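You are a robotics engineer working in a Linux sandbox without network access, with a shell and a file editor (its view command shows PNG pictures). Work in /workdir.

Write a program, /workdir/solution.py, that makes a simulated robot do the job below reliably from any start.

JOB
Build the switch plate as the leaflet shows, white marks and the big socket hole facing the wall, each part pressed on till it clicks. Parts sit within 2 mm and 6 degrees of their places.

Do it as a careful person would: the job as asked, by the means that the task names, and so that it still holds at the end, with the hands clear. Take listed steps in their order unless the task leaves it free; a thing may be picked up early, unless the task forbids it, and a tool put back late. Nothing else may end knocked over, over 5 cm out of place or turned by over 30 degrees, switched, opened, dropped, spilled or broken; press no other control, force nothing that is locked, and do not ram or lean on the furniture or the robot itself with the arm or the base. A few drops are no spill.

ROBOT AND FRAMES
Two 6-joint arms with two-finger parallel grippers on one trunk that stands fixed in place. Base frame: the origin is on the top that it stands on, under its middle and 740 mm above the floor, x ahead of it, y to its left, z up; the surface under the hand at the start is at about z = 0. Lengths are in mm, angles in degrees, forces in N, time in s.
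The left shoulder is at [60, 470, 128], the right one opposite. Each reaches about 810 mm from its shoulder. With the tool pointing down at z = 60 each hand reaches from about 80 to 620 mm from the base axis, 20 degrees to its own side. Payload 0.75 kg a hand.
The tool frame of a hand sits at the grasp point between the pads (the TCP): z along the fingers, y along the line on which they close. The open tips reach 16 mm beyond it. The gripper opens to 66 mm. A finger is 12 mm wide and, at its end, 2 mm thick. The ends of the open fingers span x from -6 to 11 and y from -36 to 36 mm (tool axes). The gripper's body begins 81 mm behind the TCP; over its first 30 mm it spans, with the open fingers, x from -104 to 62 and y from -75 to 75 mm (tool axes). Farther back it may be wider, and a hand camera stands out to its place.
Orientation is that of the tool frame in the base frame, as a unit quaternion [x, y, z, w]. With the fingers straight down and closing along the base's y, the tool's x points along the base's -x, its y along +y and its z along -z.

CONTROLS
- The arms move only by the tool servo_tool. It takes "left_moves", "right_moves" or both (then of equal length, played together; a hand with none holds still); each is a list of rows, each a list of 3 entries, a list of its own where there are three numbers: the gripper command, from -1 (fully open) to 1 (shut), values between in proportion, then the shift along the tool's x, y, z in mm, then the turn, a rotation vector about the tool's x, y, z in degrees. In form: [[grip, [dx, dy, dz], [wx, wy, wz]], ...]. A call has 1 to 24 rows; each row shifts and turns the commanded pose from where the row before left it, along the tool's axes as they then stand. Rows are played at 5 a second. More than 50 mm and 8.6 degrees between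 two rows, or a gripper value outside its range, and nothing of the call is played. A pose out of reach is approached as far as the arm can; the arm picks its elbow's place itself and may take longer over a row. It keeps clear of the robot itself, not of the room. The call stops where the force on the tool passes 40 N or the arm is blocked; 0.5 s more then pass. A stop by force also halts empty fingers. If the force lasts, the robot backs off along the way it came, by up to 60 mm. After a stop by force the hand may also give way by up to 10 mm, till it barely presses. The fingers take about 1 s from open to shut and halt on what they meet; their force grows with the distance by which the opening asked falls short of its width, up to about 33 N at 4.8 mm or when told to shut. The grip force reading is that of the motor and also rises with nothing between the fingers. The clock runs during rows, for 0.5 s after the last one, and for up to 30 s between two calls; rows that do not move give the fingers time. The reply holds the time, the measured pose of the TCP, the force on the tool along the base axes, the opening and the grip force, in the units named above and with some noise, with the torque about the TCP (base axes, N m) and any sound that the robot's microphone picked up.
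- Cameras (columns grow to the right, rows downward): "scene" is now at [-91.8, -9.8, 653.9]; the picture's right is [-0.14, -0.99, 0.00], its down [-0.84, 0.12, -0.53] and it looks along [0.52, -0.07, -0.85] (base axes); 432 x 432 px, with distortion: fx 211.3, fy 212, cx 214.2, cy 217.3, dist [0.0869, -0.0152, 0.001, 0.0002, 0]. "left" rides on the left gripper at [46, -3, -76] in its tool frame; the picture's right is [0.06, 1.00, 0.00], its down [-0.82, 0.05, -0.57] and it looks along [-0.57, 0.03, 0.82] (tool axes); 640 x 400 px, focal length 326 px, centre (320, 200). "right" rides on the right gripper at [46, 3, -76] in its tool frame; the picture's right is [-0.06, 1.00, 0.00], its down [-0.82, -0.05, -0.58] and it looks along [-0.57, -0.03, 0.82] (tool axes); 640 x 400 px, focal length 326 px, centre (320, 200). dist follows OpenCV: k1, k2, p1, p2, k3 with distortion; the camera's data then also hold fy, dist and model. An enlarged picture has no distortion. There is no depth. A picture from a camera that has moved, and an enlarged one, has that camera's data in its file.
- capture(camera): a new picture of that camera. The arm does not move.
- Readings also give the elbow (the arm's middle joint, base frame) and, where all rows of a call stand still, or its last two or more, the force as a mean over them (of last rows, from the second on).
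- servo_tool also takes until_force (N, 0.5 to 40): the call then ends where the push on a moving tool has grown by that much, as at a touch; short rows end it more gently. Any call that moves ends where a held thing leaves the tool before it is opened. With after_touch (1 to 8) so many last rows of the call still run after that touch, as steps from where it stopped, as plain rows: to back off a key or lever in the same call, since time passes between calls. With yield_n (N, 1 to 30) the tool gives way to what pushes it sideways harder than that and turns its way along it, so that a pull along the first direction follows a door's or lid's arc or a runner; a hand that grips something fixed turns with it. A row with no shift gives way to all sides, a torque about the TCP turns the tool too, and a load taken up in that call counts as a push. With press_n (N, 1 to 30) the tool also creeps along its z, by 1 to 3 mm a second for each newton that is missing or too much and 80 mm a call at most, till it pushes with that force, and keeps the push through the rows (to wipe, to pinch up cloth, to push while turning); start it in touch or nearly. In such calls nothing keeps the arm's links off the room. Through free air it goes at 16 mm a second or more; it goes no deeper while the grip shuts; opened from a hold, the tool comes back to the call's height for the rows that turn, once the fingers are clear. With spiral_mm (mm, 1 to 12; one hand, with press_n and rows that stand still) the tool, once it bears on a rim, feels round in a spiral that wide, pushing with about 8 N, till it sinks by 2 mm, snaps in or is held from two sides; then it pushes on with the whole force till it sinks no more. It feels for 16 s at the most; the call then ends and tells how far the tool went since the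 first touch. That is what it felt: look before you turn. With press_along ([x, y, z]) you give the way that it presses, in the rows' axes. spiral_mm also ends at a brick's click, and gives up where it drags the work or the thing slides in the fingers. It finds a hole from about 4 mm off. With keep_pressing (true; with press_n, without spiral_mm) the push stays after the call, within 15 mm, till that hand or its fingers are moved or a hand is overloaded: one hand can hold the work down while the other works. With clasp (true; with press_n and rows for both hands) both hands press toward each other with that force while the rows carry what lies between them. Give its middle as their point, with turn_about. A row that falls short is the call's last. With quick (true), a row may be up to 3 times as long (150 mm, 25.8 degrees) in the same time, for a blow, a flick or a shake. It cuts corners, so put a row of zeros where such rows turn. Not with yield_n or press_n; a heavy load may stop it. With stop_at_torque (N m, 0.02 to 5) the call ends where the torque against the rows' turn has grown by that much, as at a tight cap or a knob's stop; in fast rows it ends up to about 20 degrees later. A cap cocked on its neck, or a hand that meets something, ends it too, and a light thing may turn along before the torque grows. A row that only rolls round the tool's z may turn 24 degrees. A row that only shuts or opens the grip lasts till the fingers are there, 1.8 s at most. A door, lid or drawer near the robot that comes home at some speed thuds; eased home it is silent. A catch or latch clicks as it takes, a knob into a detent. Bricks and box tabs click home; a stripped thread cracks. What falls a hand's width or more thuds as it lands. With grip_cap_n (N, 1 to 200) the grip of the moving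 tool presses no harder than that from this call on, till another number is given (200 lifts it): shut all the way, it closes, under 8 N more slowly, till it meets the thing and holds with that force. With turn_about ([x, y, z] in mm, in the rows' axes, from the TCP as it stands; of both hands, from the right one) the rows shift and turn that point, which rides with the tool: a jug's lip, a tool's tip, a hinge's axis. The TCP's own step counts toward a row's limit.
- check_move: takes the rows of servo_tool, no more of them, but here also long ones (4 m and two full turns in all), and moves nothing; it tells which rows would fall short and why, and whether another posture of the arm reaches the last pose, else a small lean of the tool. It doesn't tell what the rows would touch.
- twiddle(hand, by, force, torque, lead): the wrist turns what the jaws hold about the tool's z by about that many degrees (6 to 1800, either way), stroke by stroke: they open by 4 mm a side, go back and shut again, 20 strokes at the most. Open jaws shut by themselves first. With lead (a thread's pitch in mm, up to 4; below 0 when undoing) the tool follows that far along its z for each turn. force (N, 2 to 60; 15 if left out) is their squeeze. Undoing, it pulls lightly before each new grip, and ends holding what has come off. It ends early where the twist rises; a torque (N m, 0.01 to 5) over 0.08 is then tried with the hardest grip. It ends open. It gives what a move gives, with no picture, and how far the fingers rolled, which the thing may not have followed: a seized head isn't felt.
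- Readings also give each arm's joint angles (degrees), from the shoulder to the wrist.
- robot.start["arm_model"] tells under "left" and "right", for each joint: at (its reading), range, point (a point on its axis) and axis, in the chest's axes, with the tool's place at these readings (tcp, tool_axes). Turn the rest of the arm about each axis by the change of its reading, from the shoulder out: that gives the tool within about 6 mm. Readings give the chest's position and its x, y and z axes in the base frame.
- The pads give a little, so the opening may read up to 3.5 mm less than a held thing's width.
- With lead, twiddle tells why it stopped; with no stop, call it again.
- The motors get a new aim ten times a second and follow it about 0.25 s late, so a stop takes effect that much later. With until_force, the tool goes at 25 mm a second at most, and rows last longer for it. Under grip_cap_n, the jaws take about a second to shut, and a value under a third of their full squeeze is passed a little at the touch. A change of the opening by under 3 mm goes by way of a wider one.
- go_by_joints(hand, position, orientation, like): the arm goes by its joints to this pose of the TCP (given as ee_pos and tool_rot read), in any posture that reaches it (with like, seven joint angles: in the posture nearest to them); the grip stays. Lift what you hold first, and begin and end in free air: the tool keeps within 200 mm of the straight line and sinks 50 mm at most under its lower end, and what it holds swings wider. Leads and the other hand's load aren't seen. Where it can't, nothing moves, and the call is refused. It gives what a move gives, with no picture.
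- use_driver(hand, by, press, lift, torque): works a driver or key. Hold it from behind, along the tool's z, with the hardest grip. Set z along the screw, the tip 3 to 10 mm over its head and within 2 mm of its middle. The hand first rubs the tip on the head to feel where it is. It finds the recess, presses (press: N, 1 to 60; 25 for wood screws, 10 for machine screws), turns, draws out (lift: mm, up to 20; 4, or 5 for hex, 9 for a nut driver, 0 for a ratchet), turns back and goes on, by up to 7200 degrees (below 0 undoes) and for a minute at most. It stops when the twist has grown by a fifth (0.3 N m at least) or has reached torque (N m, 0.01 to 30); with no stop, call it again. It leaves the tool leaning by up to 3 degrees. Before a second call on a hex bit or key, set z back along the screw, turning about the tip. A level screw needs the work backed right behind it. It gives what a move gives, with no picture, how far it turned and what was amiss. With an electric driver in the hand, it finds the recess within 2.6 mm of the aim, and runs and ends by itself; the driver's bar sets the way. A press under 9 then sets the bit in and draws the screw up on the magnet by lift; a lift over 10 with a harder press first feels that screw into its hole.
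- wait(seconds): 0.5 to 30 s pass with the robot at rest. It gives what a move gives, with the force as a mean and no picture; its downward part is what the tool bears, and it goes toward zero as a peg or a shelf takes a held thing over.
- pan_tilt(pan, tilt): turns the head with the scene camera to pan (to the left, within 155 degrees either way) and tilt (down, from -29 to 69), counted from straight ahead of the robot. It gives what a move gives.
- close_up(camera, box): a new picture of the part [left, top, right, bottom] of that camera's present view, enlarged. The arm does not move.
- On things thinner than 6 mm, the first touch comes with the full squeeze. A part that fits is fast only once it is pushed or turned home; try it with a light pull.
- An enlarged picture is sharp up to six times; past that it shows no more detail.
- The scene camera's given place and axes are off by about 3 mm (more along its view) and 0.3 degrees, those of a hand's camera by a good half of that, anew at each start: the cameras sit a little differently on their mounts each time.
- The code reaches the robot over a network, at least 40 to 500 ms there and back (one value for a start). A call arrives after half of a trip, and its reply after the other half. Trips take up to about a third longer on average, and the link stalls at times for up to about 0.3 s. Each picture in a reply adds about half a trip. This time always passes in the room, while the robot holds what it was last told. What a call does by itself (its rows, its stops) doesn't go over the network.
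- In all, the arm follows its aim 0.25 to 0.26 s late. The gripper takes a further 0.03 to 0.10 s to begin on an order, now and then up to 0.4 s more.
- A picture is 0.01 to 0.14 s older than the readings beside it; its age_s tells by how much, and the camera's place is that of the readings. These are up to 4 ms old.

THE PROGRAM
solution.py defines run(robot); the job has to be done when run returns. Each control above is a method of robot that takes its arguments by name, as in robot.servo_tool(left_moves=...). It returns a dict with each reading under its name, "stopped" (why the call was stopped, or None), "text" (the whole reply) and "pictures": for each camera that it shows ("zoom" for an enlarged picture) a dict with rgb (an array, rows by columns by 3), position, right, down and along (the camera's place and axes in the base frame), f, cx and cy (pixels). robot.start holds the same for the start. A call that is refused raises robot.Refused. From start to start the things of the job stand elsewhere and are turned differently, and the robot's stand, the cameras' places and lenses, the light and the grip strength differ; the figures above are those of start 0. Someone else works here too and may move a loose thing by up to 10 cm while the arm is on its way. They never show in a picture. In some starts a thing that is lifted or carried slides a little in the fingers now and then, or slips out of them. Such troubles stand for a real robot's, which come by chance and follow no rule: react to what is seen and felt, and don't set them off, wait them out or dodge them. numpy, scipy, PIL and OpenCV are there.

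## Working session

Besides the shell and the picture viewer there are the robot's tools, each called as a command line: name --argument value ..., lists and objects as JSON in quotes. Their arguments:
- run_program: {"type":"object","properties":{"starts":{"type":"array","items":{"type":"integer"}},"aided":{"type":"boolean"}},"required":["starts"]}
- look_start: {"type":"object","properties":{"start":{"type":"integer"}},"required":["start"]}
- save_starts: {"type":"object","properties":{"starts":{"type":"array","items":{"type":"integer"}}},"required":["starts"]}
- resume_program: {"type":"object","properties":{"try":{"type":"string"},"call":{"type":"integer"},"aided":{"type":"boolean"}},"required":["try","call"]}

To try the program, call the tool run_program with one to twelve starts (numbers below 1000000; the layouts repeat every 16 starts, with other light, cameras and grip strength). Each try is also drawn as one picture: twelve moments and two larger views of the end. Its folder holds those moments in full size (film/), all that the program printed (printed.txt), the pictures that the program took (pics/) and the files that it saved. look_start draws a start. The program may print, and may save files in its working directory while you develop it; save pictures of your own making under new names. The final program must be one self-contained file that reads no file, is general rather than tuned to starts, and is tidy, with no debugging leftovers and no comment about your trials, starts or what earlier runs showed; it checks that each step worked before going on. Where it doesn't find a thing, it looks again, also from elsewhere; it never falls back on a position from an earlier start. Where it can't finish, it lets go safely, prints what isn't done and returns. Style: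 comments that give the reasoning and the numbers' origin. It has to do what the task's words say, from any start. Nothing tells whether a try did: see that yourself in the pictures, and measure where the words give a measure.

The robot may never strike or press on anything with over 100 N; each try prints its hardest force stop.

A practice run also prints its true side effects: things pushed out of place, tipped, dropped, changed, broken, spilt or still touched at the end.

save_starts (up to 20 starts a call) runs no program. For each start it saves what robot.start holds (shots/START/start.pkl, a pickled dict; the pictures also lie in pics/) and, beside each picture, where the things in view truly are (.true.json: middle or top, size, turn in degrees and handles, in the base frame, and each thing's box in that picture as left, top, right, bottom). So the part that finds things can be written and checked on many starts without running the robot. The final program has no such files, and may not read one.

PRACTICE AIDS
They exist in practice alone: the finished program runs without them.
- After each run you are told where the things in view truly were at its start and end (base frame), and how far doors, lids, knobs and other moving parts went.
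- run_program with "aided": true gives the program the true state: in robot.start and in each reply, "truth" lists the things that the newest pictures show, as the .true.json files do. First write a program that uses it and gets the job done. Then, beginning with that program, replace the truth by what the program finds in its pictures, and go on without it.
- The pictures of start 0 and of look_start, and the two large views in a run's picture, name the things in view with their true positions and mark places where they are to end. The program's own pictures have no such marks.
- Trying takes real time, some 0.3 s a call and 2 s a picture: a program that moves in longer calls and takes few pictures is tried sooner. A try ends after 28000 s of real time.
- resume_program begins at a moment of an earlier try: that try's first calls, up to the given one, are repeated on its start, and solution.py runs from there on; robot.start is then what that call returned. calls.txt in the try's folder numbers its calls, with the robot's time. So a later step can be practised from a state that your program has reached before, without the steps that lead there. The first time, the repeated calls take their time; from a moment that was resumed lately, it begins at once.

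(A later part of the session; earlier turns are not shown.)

```bash
cd /workdir && cat src/45_scene.py src/50_moves.py
```

```text
# ---------------------------------------------------------------- the table, from the head

ON_TABLE = (9, 9, 0.01, 0.01, 0.01, 9)   # spread of a fit in which a thing stays level
FREE = (15, 15, 15, 10, 10, 10)          # and of one in which it doesn't


class Scene:
    """What the scene camera finds on the table: good to some 5 mm, the hand cameras do the rest."""

    # Pan and tilt of the head: the whole table, then to either side for a second look.
    GAZES = ((-10, 55), (-40, 55), (25, 55), (-10, 68))

    def __init__(self, robot):
        self.robot = robot
        self.gaze = self.view = self.first_view = self.frame = None
        self.loose, self.built, self.strange = [], [], []
        self.furniture, self.work = list(ROBOT_BULK), []   # boxes; the work is frame and board

    def look(self, gaze):
        if gaze != self.gaze:
            self.robot.pan_tilt(pan=gaze[0], tilt=gaze[1])
            self.robot.wait(seconds=0.5)
        self.gaze, self.zooms = gaze, []
        self.view = View(self.robot.capture(camera="scene")["pictures"]["scene"])

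    def zoom(self, points):
        for view in self.zooms:
            if view.f > 5 * self.view.f and view.inside(view.project(points)).all():
                return view
        self.zooms.append(self.view.close_up(self.robot, "scene", points))
        return self.zooms[-1]

    def boxes(self, without=None):
        things = [thing for thing in self.loose + self.built if thing is not without]
        return self.furniture + self.work + self.strange + [box for thing in things for box in thing.boxes()]

    def solids(self, without=None):
        """What may hide a thing from a camera."""
        things = [thing for thing in self.loose + self.built if thing is not without]
        return [solid for thing in things for solid in thing.shape.solids_at(thing.T, 0.3)]

    def find_fixtures(self):
        for gaze in self.GAZES:
            self.look(gaze)
            self.frame = self.find_frame()
            if self.frame is not None:
                self.work = [Box(*ends, self.frame) for ends in FRAME_BULK]
                self.furniture += self.find_leaflet() + self.find_bin()
                self.first_view = self.view
                return
        raise Trouble("the frame is nowhere to be seen")

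    def find_frame(self):
        grid = itertools.product(range(120, 560, 80), range(-380, 260, 80), range(-118, -60, 7))
        ranked = sweep(self.view, frame_shape(coarse=True),
                       [flat_pose(x, y, FRAME_TOP, yaw) for x, y, yaw in grid], 50, 5)
        for _, T, swing in ranked[:4]:
            T = slid(self.view, T, swing)
            view = self.zoom(Box((-116, -65, -33), (116, 36, 0), T).corners(20))
            best = sweep(view, FRAME, [T @ pose(turn=(0, 0, a)) for a in range(-8, 9, 2)], 20, 2)[0]
            T = Fit([view], FRAME, slid(view, *best[1:]), ON_TABLE, (4, 2, 1.5, 1)).T
            if Fit([view], FRAME, T, FREE, (2, 1.5, 1)).share > 0.7:
                return flat_pose(*T[:3, 3], yaw_of(T))
        return None

    def find_leaflet(self):
        shape = leaflet_shape()
        grid = itertools.product(range(420, 780, 60), range(-320, 160, 60), range(-110, -69, 4))
        score, T, swing = sweep(self.view, shape, [flat_pose(x, y, 0, a) for x, y, a in grid], 40, 5)[0]
        T = Fit([self.view], shape, slid(self.view, T, swing), ON_TABLE, (12, 8)).T
        return [Box((-213, -5, -130), (213, 300, 3), T @ LEAFLET_LEAN)] if score > 0.6 else []

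    def find_bin(self):
        """The yellow bin stands where the table, and a spot 60 mm above it, both look yellow."""
        tint = self.view.log[..., 1] - self.view.log[..., 2]
        yellow = (tint - np.median(tint) > 0.45).astype(np.uint8)
        count, labels, stats, _ = cv2.connectedComponentsWithStats(yellow)
        if count < 2:
            return []
        largest = labels == 1 + stats[1:, cv2.CC_STAT_AREA].argmax()
        hull = cv2.convexHull(cv2.findNonZero(largest.astype(np.uint8)))
        yellow = cv2.fillConvexPoly(np.zeros_like(yellow), hull, 1)
        cells = np.dstack(np.meshgrid(range(0, 900, 5), range(-700, 700, 5), 0.0))
        low, high = (self.view.sample(yellow, self.view.project(cells + (0, 0, z))) for z in (0, 60))
        foot = cells[(low > 0) & (high > 0)]
        if len(foot) < 200:
            return []
        # Behind the bin the table is hidden, so its 150 x 235 x 125 mm count from the near corner.
        x = foot[:, 0].min()
        y = min(foot[foot[:, 0] < x + 60, 1], key=abs)
        return [Box((-15, -85, 0), (245, 85, 128), pose((x, y + 70 * np.sign(y), 0)))]

    def dark_pixels(self, boxes):
        """The pixels much darker than the table around them, except those of the boxes."""
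        wood = cv2.morphologyEx(self.view.rgb, cv2.MORPH_CLOSE, np.ones((25, 25), np.uint8))
        # Red and green are what the rockers' colours lack and the wooden things don't.
        ratio = ((self.view.rgb + 5.0) / (cv2.medianBlur(wood, 21) + 5.0))[..., :2].min(axis=2)
        pixels = np.argwhere(ratio < 0.58)[:, ::-1]
        x, y, _ = self.view.on_level(pixels, 15).T
        return self.outside(pixels[(x > -70) & (x < 800) & (np.abs(y) < 680)], boxes, 6)

    def outside(self, pixels, boxes, margin):
        solids = [box.solid(margin) for box in boxes]
        return pixels[~hidden(self.view.T[:3, 3], self.view.on_level(pixels, 0), solids)]

    def densest(self, pixels):
        """The middle of the thickest cluster of pixels, if it is large enough to be a part."""
        dense = np.zeros(self.view.rgb.shape[:2], np.float32)
        dense[pixels[:, 1], pixels[:, 0]] = 1
        _, peak, _, pixel = cv2.minMaxLoc(cv2.GaussianBlur(dense, (0, 0), self.view.f / 70))
        return pixel if peak > 0.2 else None

    def unchanged(self, earlier, points):
        """Whether the picture around the points is still as in an earlier view."""
        if gap(earlier.T, self.view.T)[1] > 0.05:
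            return False
        pixels = self.view.project(points)
        (left, top), (right, bottom) = np.clip(
            [pixels.min(axis=0) - 2, pixels.max(axis=0) + 3], 0, None).astype(int)
        change = cv2.blur(self.view.log - earlier.log, (3, 3))
        change = change[top:bottom, left:right] - np.median(change, axis=(0, 1))
        return change.size > 0 and np.abs(change).max() < 0.15

    def survey(self, arms, gaze=GAZES[0], afresh=False):
        """Brings the list of loose parts up to date; only what has changed is looked at closely."""
        earlier = self.view
        self.look(gaze)
        if afresh:
            self.loose, self.strange = [], []
        self.loose = [t for t in self.loose if t.sure and self.unchanged(earlier, t.outline())]
        self.strange = [box for box in self.strange if self.unchanged(earlier, box.corners())]
        pixels = self.dark_pixels(self.boxes() + [box for arm in arms for box in arm.boxes(25)])
        if not any(thing.form == "cover" for thing in self.loose + self.built):
            self.loose += self.find_cover(pixels)
        for _ in range(16):
            # The hull takes in the cover's window, where its shadow shows.
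            pixels = self.outside(pixels, self.boxes() + [thing.hull() for thing in self.loose], 8)
            pixel = self.densest(pixels)
            if pixel is None:
                break
            spot = self.view.on_level(pixel, 18)
            thing = recognise(self.zoom(corners(spot - 45, spot + 45)), spot, self.solids())
            if thing:
                self.loose.append(thing)
                pixels = pixels[np.linalg.norm(pixels - pixel, axis=1) > 2]
            elif any(other.hull().distance(spot) < 35 for other in self.loose):   # only its shadow
                pixels = pixels[np.linalg.norm(pixels - pixel, axis=1) > self.view.f / 25]
            else:
                self.strange.append(Box(spot - (28, 28, 18), spot + (28, 28, 24)))

    def find_fallen(self, name, arms):
        """Looks for a part in any attitude, on the frame too, wherever something dark is new."""
        pixels = self.dark_pixels(self.furniture + [box for arm in arms for box in arm.boxes(25)])
        if name == "cover":
            found = self.find_cover(pixels, fallen=True)
        else:
            known = [box for thing in self.loose if thing.sure for box in thing.boxes()]
            known += [box for thing in self.built for box in thing.boxes()]
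            pixels = self.outside(pixels, known, 3)
            first, now = self.first_view, self.view.log[pixels[:, 1], pixels[:, 0]]
            before = first.sample(first.log, first.project(self.view.on_level(pixels, 25)))
            pixels = pixels[(before - now).max(axis=1) > 0.3]
            fits = []
            for _ in range(5):
                pixel = self.densest(pixels)
                if pixel is None or best_of(fits, 0.75):
                    break
                pixels = pixels[np.linalg.norm(pixels - pixel, axis=1) > self.view.f / 20]
                spot = self.view.on_level(pixel, 15)
                spot += self.support(corners(spot - 15, spot + 15))
                view = self.zoom(corners(spot - 45, spot + 45))
                blockers = [box.solid() for box in known] + FRAME.solids_at(self.frame)
                fits += best_of(any_attitude(view, Thing(name, pose(spot - (0, 0, 15))), 25, blockers), 0.55)
                for fit in fits[-1:]: keep("fallen", view, (name.split()[-1], fit.T), blockers=blockers); trace("fallen", name, spot, fit.share, fit.count, show(fit.T), tilt_of(fit.T))
            found = [Thing(name, fit.T) for fit in best_of(fits, 0.55)]
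        for thing in found:
            def apart(box):
                return thing.hull().distance(box.T[:3, 3]) > 25

            # What was first taken for something else there was this part.
            self.strange = list(filter(apart, self.strange))
            self.loose = [other for other in self.loose
                          if other.sure or (other.name != name and apart(other.hull()))]
            if name != "cover":   # which is large enough to tell its distance by its size
                thing.T = pose(self.support(thing.outline())) @ thing.T
            self.loose.append(thing)

    def support(self, points):
        """The shift along the line of sight that lays the points on the table or on what is there."""
        ray = points.mean(axis=0) - self.view.T[:3, 3]
        shifts = np.outer(np.arange(70.0, -1, -1) - points[:, 2].min(), ray / ray[2])
        boxes = self.work + [box for thing in self.loose + self.built for box in thing.boxes()]
        gaps = np.min([box.distance(points + shifts[:, None]) for box in boxes], axis=(0, 2))
        return shifts[np.argmax(gaps < 0) if gaps.min() < 0 else -1]

    def free_spots(self, thing):
        """Places between the arms where the table is bare: x, y and the room around them."""
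        spots = np.array(list(itertools.product(range(110, 400, 25), range(-200, 151, 25), [10.0])))
        room = np.min([box.distance(spots) for box in self.boxes(thing)], axis=0)
        radius = np.linalg.norm(thing.outline(T=np.eye(4))[:, :2], axis=1).max()
        stretch = np.hypot(spots[:, 0] - 60, np.abs(spots[:, 1]) + 470)
        order = np.argsort(np.maximum(stretch, 530) - np.minimum(room, radius + 60))
        return [(*spots[k, :2], room[k]) for k in order if room[k] > radius + 15][:12]

    def find_cover(self, pixels, fallen=False):
        """The cover, in a long patch of dark pixels. A fallen one may lie high up or lean steeply."""
        mask = np.zeros(self.view.rgb.shape[:2], np.uint8)
        mask[pixels[:, 1], pixels[:, 0]] = 1
        count, labels = cv2.connectedComponents(cv2.dilate(mask, np.ones((3, 3), np.uint8)))
        shape, behind, fits = SHAPES["cover"], [self.work[0].solid(1)], []
        for label, height in itertools.product(range(1, count), (25, 55) if fallen else (10,)):
            spots = self.view.on_level(pixels[labels[pixels[:, 1], pixels[:, 0]] == label], height + 8)
            (x, y), sides, _ = cv2.minAreaRect(spots[:, :2].astype(np.float32))
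            if max(sides) < 150:
                continue
            poses = [flat_pose(x, y, height, yaw) for yaw in range(0, 180, 4)]
            for _, T, swing in sweep(self.view, shape, poses, 60, 5, () if fallen else behind)[:1]:
                cover = Thing("cover", slid(self.view, T, swing))
                view = self.zoom(cover.outline(40 if fallen else 20))
                if fallen:
                    fits += any_attitude(view, cover, 40, behind)
                else:
                    poses = [cover.T @ pose(turn=turn) for turn in
                             itertools.product(range(-16, 17, 8), range(-8, 9, 4), range(-8, 9, 2))]
                    fits += [Fit([view], shape, slid(view, T, swing), (9, 9, 5, 6, 4, 4), (5, 3, 2, 1.2), behind)
                             for _, T, swing in sweep(view, shape, poses, 20, 2.5, behind)[:4]]
        for fit in best_of(fits, 0): keep("cover", view, ("cover", fit.T), blockers=behind); trace("cover", fallen, fit.share, fit.count, show(fit.T), tilt_of(fit.T))
        return [Thing("cover", fit.T, fit.merit() > 0.73) for fit in best_of(fits, 0.45)]


def recognise(view, spot, blockers, forms=("socket", "switch", "regulator", "knob"), reach=25):
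    """The part that stands near the spot, or None."""
    fits = {}
    for form in forms:
        shape = SHAPES[form]
        poses = [flat_pose(*spot[:2], 0, yaw) for yaw in range(0, 360, 30 if form == "knob" else 9)]
        for _, T, swing in sweep(view, shape, poses, reach, 1.6, blockers)[:2]:
            T = slid(view, T, swing)
            for reaches in ((3, 2), (2,)):
                T = Fit([view], shape, face_mark(view, shape, T), ON_TABLE, reaches, blockers).T
            fits[Fit([view], shape, face_mark(view, shape, T), ON_TABLE, (1.5, 1), blockers)] = form
    best = max(fits, key=Fit.merit, default=None)
    if DEBUG is not None: DEBUG.append((spot, [(f[:3], round(k.share, 2)) for k, f in fits.items()]))
    if best is None or best.share < 0.62 or best.merit() < 0.53:
        return None
    # The hole of a roll of tape looks much like the knob, but has no mark that is whiter than wood.
    mark = view.sample(view.log, view.project(apply(best.T, SHAPES[fits[best]].white)))
    if fits[best] == "knob" and mark[:, 2].mean() < np.percentile(view.log[..., 2], 30):
        return None
    colour = rocker_colour(view, best.T) + " " if fits[best] == "switch" else ""
    return Thing(colour + fits[best], best.T, best.share > 0.8)


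def attitudes(thing):
    """The turns in which a thing may have come to lie: the likely ones, then the others."""
    if thing.form == "cover":
        return [[pose(turn=(0, 0, yaw_of(thing.T) + yaw)) @ pose(turn=(roll, pitch, 0))
                 for roll in rolls for pitch in pitches for yaw in range(-12, 13, 3)]
                for rolls, pitches in ((range(-12, 13, 6), range(-4, 5, 4)),
                                       (range(-54, 55, 9), range(-24, 25, 4)))]
    spins = (0,) if thing.form == "knob" else range(0, 180, 15)
    return [[pose(turn=(0, 0, yaw)) @ pose(turn=lie) for lie in LIES for yaw in range(0, 360, 10)],
            [pose(turn=(0, 0, yaw)) @ pose(turn=(0, tilt, 0)) @ pose(turn=(0, 0, spin))
             for tilt in range(15, 180, 15) for spin in spins
             for yaw in np.linspace(0, 360, 2 + int(23 * np.sin(np.radians(tilt))), endpoint=False)]]


def any_attitude(view, thing, reach, blockers):
    """Fits of a part within reach of its last place, however it lies."""
    middle = thing.hull().T
    fits = []
    for turns, count in zip(attitudes(thing), (30, 120)):
        poses = [pose(middle[:3, 3]) @ turn @ inv(middle) @ thing.T for turn in turns]
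        # What hides it depends on its height, which only the fit tells.
        for _, T, swing in sweep(view, thing.shape, poses, reach, 2)[:count]:
            T = Fit([view], thing.shape, swing @ T, FREE, (5, 3, 2), blockers).T
            T = face_mark(view, thing.shape, T, thing.T)
            fit = Fit([view], thing.shape, T, FREE, (2, 1.5, 1), blockers)
            if looks_dark(view, thing.shape, fit.T, blockers):
                fits.append(fit)
        if best_of(fits, 0.75):
            break
    return fits


def rocker_colour(view, T):
    """The colour of a switch; its white mark tells the colour of the light."""
    rocker, mark = (view.sample(view.log, view.project(apply(T, points))).mean(axis=0)
                    for points in (corners((-5, -14, 36.5), (5, 5, 36.5)), SHAPES["switch"].white))
    red, green, blue = rocker - mark
    return "red" if red - green > 0.3 else "blue" if blue - red > 0.3 else "black"


# ---------------------------------------------------------------- getting about

def leaning(at, yaw, tilt):
    """A pose whose z points down, but for a tilt toward the direction yaw."""
    return pose(at, (0, 0, yaw)) @ pose(turn=(0, 180 - tilt, 0))


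# A hand's camera sees past its fingers along this line, 19 degrees off the tool's z.
SIGHT = pose((46, 0, -76), (0, -19, 0))
ROOM = 20.0   # clearance on the way: the hand trails its aim and rests up to a centimetre off it


class Mover:
    """Takes the hands from place to place around everything that the scene holds."""

    def __init__(self, robot):
        self.robot = Listener(robot)
        self.scene = Scene(self.robot)
        self.left, self.right = self.arms = Arm(self.robot, "left"), Arm(self.robot, "right")

    def obstacles(self, arm, without=None):
        other = self.left if arm is self.right else self.right
        return self.scene.boxes(without) + other.boxes(15)

    @staticmethod
    def parking(arm, aside=False):
        """Ahead of its own shoulder a hand hides little from the scene camera; aside, other things."""
        inward = -130 * aside * np.sign(arm.chain.shoulder[1])
        return arm.joints_for(leaning(arm.chain.shoulder + (240, inward, 122), 0, 0))

    def park(self, aside=False):
        """Parks both hands, the one farther out first."""
        goals = {arm: self.parking(arm, aside) for arm in self.arms}
        for arm in sorted(goals, key=lambda arm: -abs(arm.q[0])):
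            if np.abs(arm.q - goals[arm]).max() > 6:
                self.travel(arm, arm.tool(goals[arm]))

    def travel(self, arm, T):
        """Goes by the joints, which passes no singular posture; over or around what's in the way."""
        goal, boxes = arm.joints_for(T), self.obstacles(arm)
        load = [arm.load.outline(T=arm.held)] if arm.load else []

        def room(path):
            return min(arm.clearance(q, boxes, arm.width, load) for q in path)

        def above(q, height):
            """The posture that much higher, drawn toward the shoulder if it has to be."""
            high = raised(arm.tool(q), height)
            inward = unit((arm.chain.shoulder - high[:3, 3]) * (1, 1, 0))
            postures = (arm.joints_for(pose(inward * k) @ high) for k in range(0, 200, 20))
            return next(filter(arm.allows, postures), q)

        needed = min(ROOM, room([arm.q, goal]) - 2)
        ways = [[]] + [[above(arm.q, height), *middle, above(goal, height)]
                       for middle in ([], [self.parking(arm)]) for height in (30, 70, 140)]
        for way in ways:
            path = self.steps(arm, [arm.q, *way, goal])
            if room(path) >= needed:
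                arm.follow(path)
                arm.anchor()
                return
        raise Trouble(f"the {arm.side} arm has no clear way")

    @staticmethod
    def steps(arm, postures):
        """Postures for the rows, at up to 180 mm/s and 35 degrees/s, easing in and out."""
        lengths = [0.0]
        for a, b in zip(postures, postures[1:]):
            tools = [arm.tool(q) for q in np.linspace(a, b, 9)]
            rows = 8 * max(max(np.divide(gap(*pair), (36, 7))) for pair in zip(tools, tools[1:]))
            lengths.append(lengths[-1] + rows + 1e-6)
        count = int(lengths[-1]) + 4
        speed = np.minimum(np.minimum(np.arange(count), np.arange(count)[::-1]) + 0.5, 3)
        along = np.cumsum(speed) / speed.sum() * lengths[-1]
        return np.column_stack([np.interp(along, lengths, joint) for joint in np.transpose(postures)])

    def lookouts(self, arm, target, distances, room):
        """Tool poses that the arm can take, with the target in its camera's free sight."""
        boxes = self.obstacles(arm)
        for distance, lean, yaw, spin in itertools.product(
                distances, (19, 35, 50), range(-180, 180, 20), (0, -30, 30)):
            T = leaning(target, yaw, lean) @ pose((0, 0, -distance), (0, 0, spin)) @ inv(SIGHT)
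            q = arm.joints_for(T)
            if arm.allows(q) and abs(q[3]) < 70 and arm.clearance(q, boxes, OPEN) > room:
                yield T

    def calibrate(self, arm):
        """Looks at the frame from five unlike postures, to learn how the arm's readings are off."""
        frame = self.scene.frame
        poses = []
        for distance in (260, 320, 390, 470):
            if len(poses) < 25:
                poses += self.lookouts(arm, frame[:3, 3], [distance], 50)
        postures = np.array([arm.joints_for(T) for T in poses]).reshape(-1, 6) * (2, 1, 1, 1, 1, 0.25)
        appeal = -np.linalg.norm(postures - postures.mean(axis=0), axis=1)
        sightings, views, visited = [], [], []
        for _ in range(min(9, len(poses))):
            visited.append(appeal.argmax())
            appeal = np.linalg.norm(postures[:, None] - postures[visited], axis=2).min(axis=1)
            self.travel(arm, poses[visited[-1]])
            views.append(arm.look())
            blockers = arm.fingers(3) + (self.scene.solids() if sightings else [])
            away = unit(frame[:3, 3] - views[-1].T[:3, 3])
            guesses = [pose(away * far) @ frame @ pose(turn=(0, 0, yaw))
                       for far in (-20, -10, 0, 10, 20) for yaw in range(-9, 10, 3)]
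            for _, T, swing in sweep(views[-1], FRAME, guesses, 75, 2.5, blockers)[:1]:
                T = Fit(views[-1:], FRAME, swing @ T, FREE, (5, 3, 2), blockers).T
                arm.read(self.robot.wait(seconds=0.5))
                view = arm.look(Box((-116, -62, -33), (116, 36, 0), T).corners(5))
                fit = Fit([view], FRAME, T, FREE, (3, 2, 1, 0.6), blockers)
                keep("cal", view, ("frame", fit.T), blockers=blockers); trace("cal", arm.side, arm.q, fit.share, show(inv(frame) @ fit.T))
                if fit.share > 0.6:
                    sightings.append((arm.q, inv(view.T) @ fit.T))
                    arm.fit_offsets(sightings, frame)
            if len(sightings) == 5:
                break
        if len(sightings) < 3:
            raise Trouble(f"the {arm.side} hand's camera doesn't find the frame")
        arm.fit_mount(views)
        arm.fit_offsets(sightings, frame)
        arm.calibrated = True
```

```bash
cd /workdir && cat src/55_grips.py
```

```text
# ---------------------------------------------------------------- taking and setting down

# A way to hold a part: the tool's pose in the part's axes, the width between the fingers, how much
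# worse than others it is (in degrees of the hand's lean), and whether the part can be built in so.
Grip = collections.namedtuple("Grip", "T width cost final")


def grips_for(form):
    def grip(at, yaw, tilt, beyond, width, cost=0, final=False):
        """The fingertips end 'beyond' mm past the point."""
        return Grip(leaning(at, yaw, tilt) @ pose((0, 0, beyond) - TIP), width, cost, final)

    def down(depth, tilt):
        """How far a tilted fingertip, 10 mm wide, may go for its lower corner to get so deep."""
        return (depth - 5 * np.sin(np.radians(abs(tilt)))) / np.cos(np.radians(tilt))

    def across(box, yaw):
        low, high = SHAPES[form].bulk[box]
        return high[1] - low[1] if yaw % 180 == 0 else high[0] - low[0]

    grips = []
    for tilt, (yaw, cost) in itertools.product((0, 10, 20), ((180, 0), (0, 15))):
        if form == "cover":
            # By a long rim, not deep, where the inner finger comes down between rockers and knob;
            # less deep still if the rim lies on the modules.
            grips += [grip((7, y, 9), yaw, tilt, down(depth, tilt), 19, cost + worse, True)
                      for y in (-32.5, 32.5) for depth, worse in ((7.5, 0), (5.5, 100))]
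        elif form == "knob":
            grips += [grip((0, 0, 10), yaw, tilt, down(5, tilt), 26, cost, True)]
        else:
            # By the head's ends, which stay free in the frame, and deep, so that it may slide a bit.
            grips += [grip((0, 0, 30), yaw, tilt, 16, 44, cost, True)]
    for tilt in range(-45, 46, 15):
        cost = 10 * (tilt < 0)
        if form == "cover":
            grips += [grip((x, y, 9), yaw, tilt, down(7.5, tilt), 19, cost + abs(x))
                      for x in (0, -25, 25) for y in (-32.5, 32.5) for yaw in (0, 180)]
        elif form == "knob":
            grips += [grip((0, 0, 10), yaw, tilt, down(7, tilt), 26, cost) for yaw in range(0, 360, 30)]
        else:
            grips += [grip((0, 0, 30), yaw, tilt, 16, across(0, yaw), cost) for yaw in range(0, 360, 90)]
    # A part that has toppled or stuck is taken from any side, less deeply; from below by its body.
    for tilt in range(-180, 180, 10):
        if form == "knob":
            grips += [grip((0, 0, 9), yaw, tilt, 2, 26, 30) for yaw in range(0, 360, 15)]
        elif form != "cover":
            box, z = (0, 30) if abs(tilt) < 110 else (1, 12)
            grips += [grip((0, 0, z), yaw, tilt, 4, across(box, yaw), 30) for yaw in range(0, 360, 90)]
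    return grips


def lean_of(tool):
    return 180 - tilt_of(tool)


def clears_table(T, grip):
    """Whether the hand keeps off the table while it holds a part at T."""
    hand, fingers = (apply(T @ grip.T, points)[:, 2].min()
                     for points in (HAND_POINTS, finger_points(grip.width + 8)))
    return hand > 9 and fingers > 1


STEEPEST = 62   # a hand that leans more meets the table with its camera
LIFT = 70.0     # a part is carried this high: 24 mm over the frame and over the other parts
NEAR = pose((0, 0, -22))   # from here the open fingers go straight in


class Handler(Mover):
    """Picks parts up and sets them down."""

    def spare(self, arm, thing, T, grip, margin=1.0):
        """How much wider than the part the fingers may be to take it at T; None if it can't be taken."""
        # Heights are seen to some 3 mm only, and nothing stands lower than the table.
        tool = raised(T, max(0, -thing.outline(T=T)[:, 2].min())) @ grip.T
        postures = [arm.joints_for(P) for P in (tool, tool @ NEAR, raised(tool, LIFT))]
        if all(map(arm.allows, postures)):
            boxes = self.obstacles(arm, thing)
            for spare in (18, 8):
                if all(arm.clearance(q, boxes, grip.width + spare) > margin for q in postures):
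                    return spare
        return None

    def sight(self, arm, thing, reach):
        """Finds a loose thing with the hand's camera, within reach of where it is thought to be."""
        view = arm.look(thing.outline(reach))
        blockers = arm.fingers() + self.scene.solids(thing) + FRAME.solids_at(self.scene.frame)

        def refined(T):
            T = Fit([view], thing.shape, T, (6, 6, 4, 4, 4, 5), (4, 2), blockers).T
            T = face_mark(view, thing.shape, T, thing.T)
            return Fit([view], thing.shape, T, (3, 3, 3, 3, 3, 5), (1.5, 1, 0.6), blockers)

        # Of a thing that doesn't lie on the table, the scene camera can't tell the height well.
        heights = (0,) if thing.outline()[:, 2].min() < 20 else (0, -12, 12, -24, -36)
        guesses = [changed(thing.T, (0, 0, z, 0, 0, yaw)) for z in heights for yaw in range(-9, 10, 3)]
        fits = [refined(guess) for _, T, swing in sweep(view, thing.shape, guesses, reach, 1.5, blockers)[:1]
                for guess in (slid(view, T, swing), swing @ T)]
        if not best_of(fits, 0.66):
            # Among so many attitudes, some fit the edges of other things nearly as well.
            fits += best_of(any_attitude(view, thing, reach, blockers), 0.5 if thing.form == "cover" else 0.68)
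        for fit in best_of(fits, 0): keep("sight", view, (thing.form, fit.T), blockers=blockers); trace("sight", thing.name, [round(float(f.share), 2) for f in fits], fit.count, change_between(thing.T, fit.T), show(fit.T)[:3], tilt_of(fit.T))
        if not best_of(fits, 0.5):
            self.scene.loose.remove(thing)
            raise Trouble(f"the {thing.name} isn't where it was")
        thing.T = max(fits, key=Fit.merit).T

    def check_hold(self, arm):
        """Measures how the part sits in the fingers, where it may slide at any time."""
        thing, T = arm.load, arm.T @ arm.held
        view = arm.look(thing.outline(8, T))
        blockers = arm.fingers() + self.scene.solids() + FRAME.solids_at(self.scene.frame)
        fit = None
        # Between the pads it can slide along the tool's x and z, and swivel about its y.
        for x, swivel, z in itertools.product((0, -5, 5), (0, -8, 8, -18, 18), (0, 4, 8)):
            guess = arm.T @ pose(TIP + (x, 0, z - 8), (0, swivel, 0)) @ pose((0, 0, 8) - TIP) @ arm.held
            other = Fit([view], thing.shape, guess, (3, 3, 3, 4, 4, 4), (3, 2, 1, 0.5), blockers)
            if fit is None or other.share > fit.share + 0.05:
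                fit = other
            if fit.share > 0.9:
                break
        keep("hold", view, (thing.form, fit.T), blockers=blockers); trace("hold", thing.form, fit.share, arm.width, show(inv(T) @ fit.T), "tip", apply(inv(fit.T) @ arm.T, TIP))
        if fit.share < 0.4:
            raise Trouble(f"the {thing.name} has slipped")
        arm.held = inv(arm.T) @ fit.T

    def pick(self, arm, thing, grip):
        """Takes a part up, unless a closer look shows that it needs another grip. Tells which."""
        boxes = self.obstacles(arm)
        facing = pose(thing.middle(), turn_of(thing.T @ grip.T))
        for distance in (170, 200, 230, 260):
            lookout = facing @ pose(-apply(SIGHT, (0, 0, distance)))
            if arm.clearance(arm.joints_for(lookout), boxes, OPEN) > ROOM + 5:
                break
        if not arm.allows(arm.joints_for(lookout)):
            lookout = raised(thing.T @ grip.T, LIFT)
        arm.opening = OPEN
        self.travel(arm, lookout)
        self.sight(arm, thing, 20)
        spare = self.spare(arm, thing, thing.T, grip) or self.spare(arm, thing, thing.T, grip, -1.5)
        if spare is None or gap(facing, thing.T @ grip.T)[1] > 25:
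            trace("REPLAN", thing.name, spare)
            return False
        arm.opening = grip.width + spare
        arm.line(thing.T @ grip.T @ NEAR)
        arm.settle(thing.T @ grip.T @ NEAR, 2.0)
        self.sight(arm, thing, 8)
        if max(gap(arm.T, thing.T @ grip.T @ NEAR)) > 15:
            raise Trouble(f"the {thing.name} has moved")
        arm.line(raised(thing.T @ grip.T, 2), 5)
        arm.settle(thing.T @ grip.T, 0.7, 8)
        trace("at grip", show(inv(thing.T @ grip.T) @ arm.T))
        arm.set_fingers(0)
        trace("shut", arm.width, show(inv(thing.T @ grip.T) @ arm.T), arm.reply[arm.side + "_finger_force"])
        if not -6 < arm.width - grip.width < 4:
            raise Trouble(f"the fingers missed the {thing.name}")
        self.scene.loose.remove(thing)
        arm.load, arm.held = thing, inv(grip.T)
        arm.line(raised(arm.T, LIFT), 12)
        self.check_hold(arm)
        return True

    def set_down(self, arm, T):
        self.travel(arm, raised(T @ inv(arm.held), LIFT))
        arm.line(raised(T @ inv(arm.held), 15))
        self.check_hold(arm)
        tool = T @ inv(arm.held)
        arm.line(raised(tool, 3), 4)
        arm.settle(raised(tool, 2), 1.5)
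        # Aimed 3 mm too low, the soft arm stands the part on the table with a few newtons.
        arm.line(raised(tool, -3), 1, free=False)
        trace("down", show(inv(T) @ arm.T @ arm.held))
        self.let_go(arm, 18)

    def let_go(self, arm, spare, lift=LIFT):
        """Opens by so much, and lifts. The hand sways by up to 4 mm as its joints turn back."""
        thing, arm.load = arm.load, None
        if thing:
            thing.T, thing.sure = arm.T @ arm.held, False
            self.scene.loose.append(thing)
        arm.set_fingers(min(arm.width + spare, OPEN))
        arm.line(raised(arm.T, 20), 6)
        arm.line(raised(arm.T, lift - 20))

    def places(self, thing, lie):
        """Poses in which a part can lie that way on the bare table, and the room around each."""
        rest = thing.lying(lie)
        for (x, y, room), yaw in itertools.product(self.scene.free_spots(thing), range(0, 360, 20)):
            yield flat_pose(x, y, 0, yaw) @ rest, room

    def plan_relay(self, thing, finals):
        """An arm, a grip and a place on the table from which a final grip can take the thing.

        A toppled part is taken with the hand leaning one way and stood up with it leaning the other.
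        If one such move won't do, the part is first laid so that the next will.
        """
        grips = [grip for grip in grips_for(thing.form) if not grip.final]
        picks = by_cost((self.strain(arm, thing.T, grip), arm, grip) for grip in grips for arm in self.arms)
        picks = [(cost, arm, grip) for cost, arm, grip in picks if self.spare(arm, thing, thing.T, grip)]
        for lie in LIES[:5] if tilt_of(thing.T) > 45 else LIES[:1]:
            rest, plans = thing.lying(lie), []
            usable = [pick for pick in picks if clears_table(rest, pick[2])][:8]
            nexts = finals if not any(lie) else [
                grip for grip in grips if clears_table(rest, grip) and clears_table(np.eye(4), grip)]
            for T, room in self.places(thing, lie) if usable else ():
                onward = by_cost((self.strain(self.right, T, grip), grip) for grip in nexts)
                plans += [(cost / 2 + self.strain(arm, T, grip) + later - min(room, 90), arm, grip, T, then)
                          for later, then in onward[:1] for cost, arm, grip in usable]
            for _, arm, grip, T, then in by_cost(plans)[:400]:
                if self.spare(arm, thing, T, grip) and self.spare(self.right, thing, T, then):
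                    return arm, grip, T
        raise Trouble(f"no hand can get at the {thing.name}")

    def resting_place(self, arm):
        """Where the part in the hand can be left on the table."""
        grip = Grip(inv(arm.held), arm.width, 0, False)
        for lie in LIES:
            for _, T in by_cost((self.strain(arm, T, grip), T) for T, _ in self.places(arm.load, lie)):
                if self.spare(arm, arm.load, T, grip, -1):
                    return T
        raise Trouble(f"there is no room to set the {arm.load.name} down")

    @staticmethod
    def strain(arm, T, grip):
        """How awkward it is to hold a part over T: leaning, near full stretch, the wrist wound up."""
        tool = raised(T @ grip.T, LIFT)
        if lean_of(tool) > STEEPEST or not arm.allows(q := arm.joints_for(tool)):
            return np.inf
        return (grip.cost + lean_of(tool) + max(0, 50 - q[2])
                + 0.5 * max(0, abs(q[5]) - 110) + 0.05 * abs(q[5]))


def by_cost(options):
    """The possible ones of some tuples that begin with a cost, cheapest first."""
    return sorted((option for option in options if option[0] < np.inf), key=lambda option: option[0])
```

```bash
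cd /workdir && cat src/60_job.py; cat tools/d.sh tools/s.sh
```

```text
# ---------------------------------------------------------------- building

# The leaflet's steps: each part and where it ends, in the frame's axes. Socket and regulator take
# two slots each, a switch takes one; the knob goes on the regulator, the cover over everything.
SEAT = -23.4   # a module's foot when it is home
STEPS = [(name, pose((slots * PITCH, 0, SEAT))) for name, slots in (
    ("socket", -3), ("red switch", -1.5), ("blue switch", -0.5), ("regulator", 1),
    ("black switch", 2.5), ("black switch", 3.5))]
STEPS += [("knob", pose((PITCH, 0, 12))), ("cover", pose())]

# How a part goes on. Heights over its seat: where it clears the other parts, where it meets what it
# has to fit, and where it is let go because the fingers have no room to go on. Then how much room
# they have to open there, the height of its top, and how far apart the fingertips press on that.
Fitting = collections.namedtuple("Fitting", "clear rim release spare top span")
MODULE = Fitting(40, 24.8, 14.5, 22, HEAD, 33)
FITTINGS = {"socket": MODULE, "regulator": MODULE, "switch": MODULE._replace(top=37, span=26),
            "knob": Fitting(19, 11, 6, 16, 16, 10), "cover": Fitting(30, 11.5, 13, 7, 9, 62)}

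# A part finds its way in from about 1 mm off; if it catches, the next tries aim around the first.
AIMS = [(0, 0), (-0.8, 0.3), (0.8, 0), (0, -0.8), (0, 0.8), (0, 0),
        (1.2, -1.2), (-1.2, 1.2), (1.2, 1.2), (-1.2, -1.2)]


class Builder(Handler):
    """The right hand builds; the left one brings over what the right can't reach."""

    def __init__(self, robot):
        super().__init__(robot)
        self.frame = None   # as the right hand last saw it, which cancels that arm's own errors
        self.setbacks = 0   # since the last part was built in
        self.unheard = 0    # built-in parts that stayed silent under the hardest press

    def clear_hands(self):
        """Leaves both hands empty and parked; what one still holds goes back on the table."""
        for arm in self.arms:
            arm.read(self.robot.wait(seconds=0.5))
            if arm.holds():
                arm.line(raised(arm.T, max(0, 130 - arm.T[2, 3])), 6, free=False)
                self.set_down(arm, self.resting_place(arm))
            elif arm.load or arm.T[2, 3] < 110:
                self.let_go(arm, 14)
        self.park()

    def get_ready(self):
        self.clear_hands()
        if self.scene.frame is None:
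            self.scene.find_fixtures()
            self.frame = self.scene.frame
        for arm in self.arms:
            if not arm.calibrated:
                self.scene.survey(self.arms)
                self.calibrate(arm)
                self.park()

    def find(self, name):
        """Looks for a loose part; if need be with the head turned and the arms standing elsewhere."""
        gazes = Scene.GAZES[:1] + Scene.GAZES
        first = max(0, self.setbacks - 1)   # after repeated setbacks the usual view isn't trusted
        for k in range(first, first + len(gazes)):
            self.park(aside=k % 2)
            self.scene.survey(self.arms, gazes[k % len(gazes)], afresh=k > 0)
            wanted = [step for step, _ in STEPS[len(self.scene.built):]].count(name)
            if [thing.name for thing in self.scene.loose if thing.sure].count(name) < wanted:
                self.scene.find_fallen(name, self.arms)
            trace("survey", [(t.name, *t.T[:2, 3].round().tolist()) for t in self.scene.loose], [b.T[:2, 3].round().tolist() for b in self.scene.strange])
            things = [thing for thing in self.scene.loose if thing.name == name]
            if things:
                return min(things, key=lambda thing: (not thing.sure, gap(thing.T, self.frame)[0]))
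        # On the dark modules only a hand's camera can make it out, so the next try looks there.
        self.scene.loose.append(Thing(name, self.frame @ STEPS[len(self.scene.built)][1], sure=False))
        raise Trouble(f"the {name} is nowhere to be seen")

    def plan(self, thing, place):
        """The arm and the grip to take a part with, and where to set it down on the way, if at all."""
        finals = [grip for _, grip in by_cost((self.strain(self.right, self.frame @ place, grip), grip)
                                              for grip in grips_for(thing.form) if grip.final)]
        for grip, turn in itertools.product(finals, thing.shape.alike):
            T = thing.T @ pose(turn=(0, 0, turn))
            if lean_of(T @ grip.T) < STEEPEST and self.spare(self.right, thing, T, grip):
                thing.T = T
                return self.right, grip, None
        return self.plan_relay(thing, finals)

    def see_frame(self, blockers):
        """Renews the frame's place; the parts that are built in hide its edges, but lend it theirs."""
        work = frame_shape()
        for thing, (_, place) in zip(self.scene.built, STEPS):
            work.add(thing.shape, place)
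        view = self.right.look()
        blockers = blockers + self.right.fingers() + [
            solid for thing in self.scene.loose for solid in thing.shape.solids_at(thing.T)]
        fit = Fit([view], work, self.frame, (2, 2, 2, 0.4, 0.4, 0.4), (3, 2, 1, 0.5), blockers)
        keep("seat", view, ("frame", fit.T), blockers=blockers); trace("seat", fit.share, fit.count, show(inv(self.scene.frame) @ fit.T))
        if fit.share > 0.6 and fit.count > 15:
            self.frame = fit.T

    def take_aim(self, place):
        arm = self.right
        self.check_hold(arm)
        self.see_frame(arm.load.shape.solids_at(arm.T @ arm.held, 0.5))
        trace("REL", show(inv(self.frame @ place) @ arm.T @ arm.held))
        return self.frame @ place

    def engage(self, place):
        """Lowers the held part into its place as far as the fingers can go along, and lets it go."""
        arm, fitting = self.right, FITTINGS[self.right.load.form]
        self.travel(arm, raised(self.frame @ place @ inv(arm.held), fitting.clear + 25))
        for aim in AIMS:
            aimed = place @ pose((*aim, 0))
            seat = self.take_aim(aimed)
            arm.line(raised(seat @ inv(arm.held), fitting.clear + 4), 6)
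            forces = []
            if self.sink(seat, fitting.rim + 5.5, fitting.clear, forces):
                seat = self.take_aim(aimed)
                self.sink(seat, fitting.release, fitting.rim, forces)
            # Had it caught and slid or swivelled between the fingers, the hand would have sunk as well.
            self.check_hold(arm)
            off = inv(seat) @ arm.T @ arm.held
            # The cover is let go before anything guides it, so it has to be in line by itself.
            guided = off[2, 3] < fitting.rim - 2 and np.linalg.norm(off[:2, 3]) < 3
            if off[2, 3] < fitting.release + 2.5 and tilt_of(off) < 6 and (guided or arm.load.stray(off) < 1.4):
                trace("ENGAGED", show(off))
                self.let_go(arm, fitting.spare, 40)
                return
            trace("CAUGHT", arm.load.name, aim, show(off))
            arm.line(raised(arm.T, fitting.clear + 8 - off[2, 3]), 4, free=False)
            arm.anchor()
        raise Trouble(f"the {arm.load.name} doesn't go in")

    def sink(self, seat, height, edge, forces):
        """Lets the shoulder down bit by bit while the other joints keep the part over its seat.

        Above the edge it pauses while the part is out of line. forces collects the readings, of which
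        most show only the joints' friction. Tells whether the part got down to the height.
        """
        arm = self.right
        shoulder, pauses = arm.q[1] + 0.4, 0
        for _ in range(60):
            off = inv(seat) @ arm.T @ arm.held
            above, error = off[2, 3] - edge, arm.load.stray(off)
            forces.append(arm.force[2])
            trace("  sink", show(off), round(shoulder - arm.q[1], 2), arm.force[2])
            if off[2, 3] < height and (above < 0 or error < 0.9):
                return True
            # The shoulder's friction holds up to 1.7 degrees of pull; more is borne by the part,
            # which begins to swivel in the fingers at about 10 N.
            if shoulder - arm.q[1] > 2.0 or (len(forces) > 6 and forces[-1] > np.median(forces) + 9):
                break
            pauses = pauses + 1 if above > 0 and error > 0.5 + 0.15 * above and pauses < 4 else 0
            if not pauses:
                shoulder += 0.17   # 1.4 mm at the hand
            arm.steer(raised(seat, off[2, 3]) @ inv(arm.held), shoulder, free=above > 1)
        return False

    def hover(self, thing, place, opening):
        """Brings the hand over a place; gives the tool's pose, from there, for a touch on the part."""
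        arm, fitting, seat = self.right, FITTINGS[thing.form], self.frame @ place
        touches = [Grip(leaning((0, 0, fitting.top), yaw, tilt) @ pose(-TIP), 0, 0, True)
                   for yaw in (180, 0) for tilt in (0, 10, 20)]
        touch = min(touches, key=lambda touch: self.strain(arm, seat, touch)
                    + 0.2 * gap(seat @ touch.T, arm.T)[1])
        arm.opening = opening
        self.travel(arm, raised(seat @ touch.T, fitting.clear + 12))
        return touch.T

    def inspect(self, thing, place):
        """How a part that was let go over its place stands, measured from its seat."""
        arm, highest = self.right, FITTINGS[thing.form].release + 2
        self.hover(thing, place, OPEN)
        thing.T = raised(self.scene.frame @ place, highest / 2)
        self.see_frame(thing.shape.solids_at(thing.T, highest / 2))
        seat = self.frame @ place
        view = arm.look(thing.outline(highest / 2 + 5))
        blockers = arm.fingers() + self.scene.solids(thing) + FRAME.solids_at(self.frame)

        def fit_from(T):
            return Fit([view], thing.shape, T, (2, 2, 3, 3, 3, 6), (2.5, 1.5, 1, 0.5), blockers)

        guesses = [raised(seat, z) for z in np.arange(1, highest + 1, 3)]
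        # A cover that has caught on the modules with one of its rims slopes like this.
        guesses += [seat @ pose((0, 0, 6), way * np.array(slope))
                    for slope in ((10, 0, 0), (0, 3, 0)) for way in (-1, 1)]
        fit = max(map(fit_from, guesses), key=Fit.merit)
        fit = fit_from(face_mark(view, thing.shape, fit.T))
        keep("inspect", view, (thing.form, fit.T), blockers=blockers); trace("inspect", thing.name, fit.share, show(inv(seat) @ fit.T))
        if fit.share > 0.7:
            thing.T = fit.T
        else:
            thing.T = raised(seat, FITTINGS[thing.form].rim)
            self.sight(arm, thing, 35)
        return inv(seat) @ thing.T

    def is_over(self, thing, place):
        off = inv(self.frame @ place) @ thing.T
        return np.linalg.norm(off[:2, 3]) < 10 and tilt_of(off) < 20

    def stands_in(self, thing, place):
        """Whether a part that is over its place stands in it, ready to be pressed."""
        for _ in range(4):
            off = self.inspect(thing, place)
            slope = np.ptp(thing.outline(T=np.eye(4))[:, :2] @ off[2, :2])
            if off[2, 3] > FITTINGS[thing.form].rim - 3 or np.linalg.norm(off[:2, 3]) > 3 or slope > 7 or tilt_of(off) > 12:
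                trace("ASKEW", thing.name)
                return False
            if thing.form != "knob" or abs(yaw_of(off)) < 2.5:
                break
            self.twist(thing, -yaw_of(off))
        return abs(yaw_of(off)) < 5

    def twist(self, knob, angle):
        """Nothing guides the round knob's mark to the wall, and letting go may turn it a little."""
        arm = self.right
        axis = pose(apply(knob.T, (0, 0, 6)))
        tool = axis @ pose(turn=turn_of(arm.T)) @ pose(-TIP)
        arm.opening = 40
        arm.line(raised(tool, 16), 6)
        arm.settle(raised(tool, 14), 1.5)
        arm.line(raised(tool, 2), 4)
        arm.settle(tool, 0.5, 10)
        arm.set_fingers(0)
        goal = axis @ pose(turn=(0, 0, np.clip(angle, -60, 60))) @ inv(axis) @ arm.T
        arm.line(goal, free=False)
        arm.nudge(goal, free=False)
        trace("TWISTED", angle, show(inv(goal) @ arm.T))
        self.let_go(arm, 14, 30)

    def put_in(self, name, place):
        """Gets a part to stand in its place, by as many moves as that takes."""
        there = [thing for thing in self.scene.loose if thing.name == name and self.is_over(thing, place)]
        thing = there[0] if there else self.find(name)
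        for _ in range(10):
            if self.is_over(thing, place) and self.stands_in(thing, place):
                return thing
            arm, grip, relay = self.plan(thing, place)
            trace("==" if relay is None else "== relay", name, *([] if relay is None else [arm.side, show(relay)]), round(lean_of(thing.T @ grip.T)))
            if not self.pick(arm, thing, grip):
                self.park()
            elif relay is None:
                self.engage(place)
            else:
                self.set_down(arm, relay)
                thing = self.find(name)
        raise Trouble(f"the {name} doesn't get into its place")

    def press(self, thing, place, clicks):
        """Presses a part home with both fingertips, harder and harder till so many parts have clicked.

        Fingers that gripped it would lever it out of its catch again. Tells whether it is down.
        """
        arm, fitting, seat = self.right, FITTINGS[thing.form], self.frame @ place
        tool = seat @ self.hover(thing, place, fitting.span)

        def height():
            return apply(inv(seat) @ arm.T, finger_points(arm.width))[:, 2].min() - fitting.top

        start = thing.T[2, 3] - seat[2, 3] + 5
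        arm.line(raised(tool, start + 2), 6)
        arm.settle(raised(tool, start), 0.8)
        push, hardest = 6, 0
        for _ in range(30):
            before = height()
            arm.push(raised(tool, arm.T[2, 3] - tool[2, 3]), push)
            trace("  press", push, height(), change_between(tool @ pose(TIP), arm.T @ pose(TIP)), arm.force)
            # Parts click at up to 20 N, and the arm would stop at 40. The joints' friction takes up
            # to half of the push, so the limit goes by the force that is read.
            hardest += arm.force[2] > 24 or np.linalg.norm(arm.force) > 30 or push > 36
            if hardest > 2 or (self.robot.latched >= clicks and height() < 3 and before - height() < 2):
                break
            if before - height() < 2 and not hardest:
                push += 3
        down = height() < 3
        trace("PRESSED", thing.name, height(), push, arm.force[2], self.robot.latched - clicks)
        thing.T = raised(self.scene.frame @ place, 0 if down else height())
        arm.push(arm.T, 0)
        arm.line(raised(arm.T, 40), 8, free=False)
        return down

    def build(self, name, place):
        built = self.scene.built
        thing = self.put_in(name, place)
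        if not self.press(thing, place, len(built) + 1 - self.unheard):
            raise Trouble(f"the {name} doesn't go home")
        self.scene.loose.remove(thing)
        built.append(thing)
        self.setbacks = 0
        # A click is missing if this part hasn't caught, or if another has popped out meanwhile.
        for other, (_, its_place) in reversed(list(zip(built, STEPS))):
            if self.robot.latched < len(built) - self.unheard:
                self.press(other, its_place, self.robot.latched + 1)
        self.unheard = len(built) - self.robot.latched
        trace("DONE", name, self.robot.latched == len(built)); after(self, thing, place)


def run(robot):
    robot = Spy(robot)  # DEBUG
    builder = Builder(robot)
    hook(builder)  # DEBUG
    built = builder.scene.built
    while builder.setbacks < 8:   # six tries at a step, and two more to clear the hands
        try:
            builder.get_ready()
            if len(built) == len(STEPS) or builder.setbacks >= 6:
                break
            builder.build(*STEPS[len(built)])
        except (Trouble, robot.Refused) as trouble:
            trace("TROUBLE", trouble)
            print(f"Setback: {trouble}")
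            builder.setbacks += 1
    if len(built) < len(STEPS):
        print("Not built in:", ", ".join(name for name, _ in STEPS[len(built):]))
    elif builder.robot.latched < len(built):
        print("All parts are down, but one was not heard to click.")
# drop summary: d.sh RUN...
for d in "$@"; do echo "## $d"; grep -E "DROP|TRUTH|] cover|TROUBLE|==|sight|REPLAN|ASKEW|DONE|CAUGHT|TWIST|stopped" /workdir/runs/$d/trace.txt | sed -n '/DROP/,/DONE/p' | grep -v "slipped out" | sed 's/\(sight[^]]*\] [0-9]*\) \[[^]]*\]/\1/; s/  */ /g' | awk '{k=$0; sub(/^\[[0-9]*\] /,"",k); if(!(k in s)) print; s[k]=1}' | cut -c1-120; done
# summary of runs: s.sh 018
for d in /workdir/runs/$1*; do echo "## $(basename $d)"; grep -E "TROUBLE|CAUGHT|== relay|DONE.*False|>>" $d/trace.txt | grep -v "None \['heard: snap'\]" | grep -v "None ..stops so far[^,]*, the hardest at [0-9]* N..$" | head -25 | cut -c1-${2:-170}; done
```

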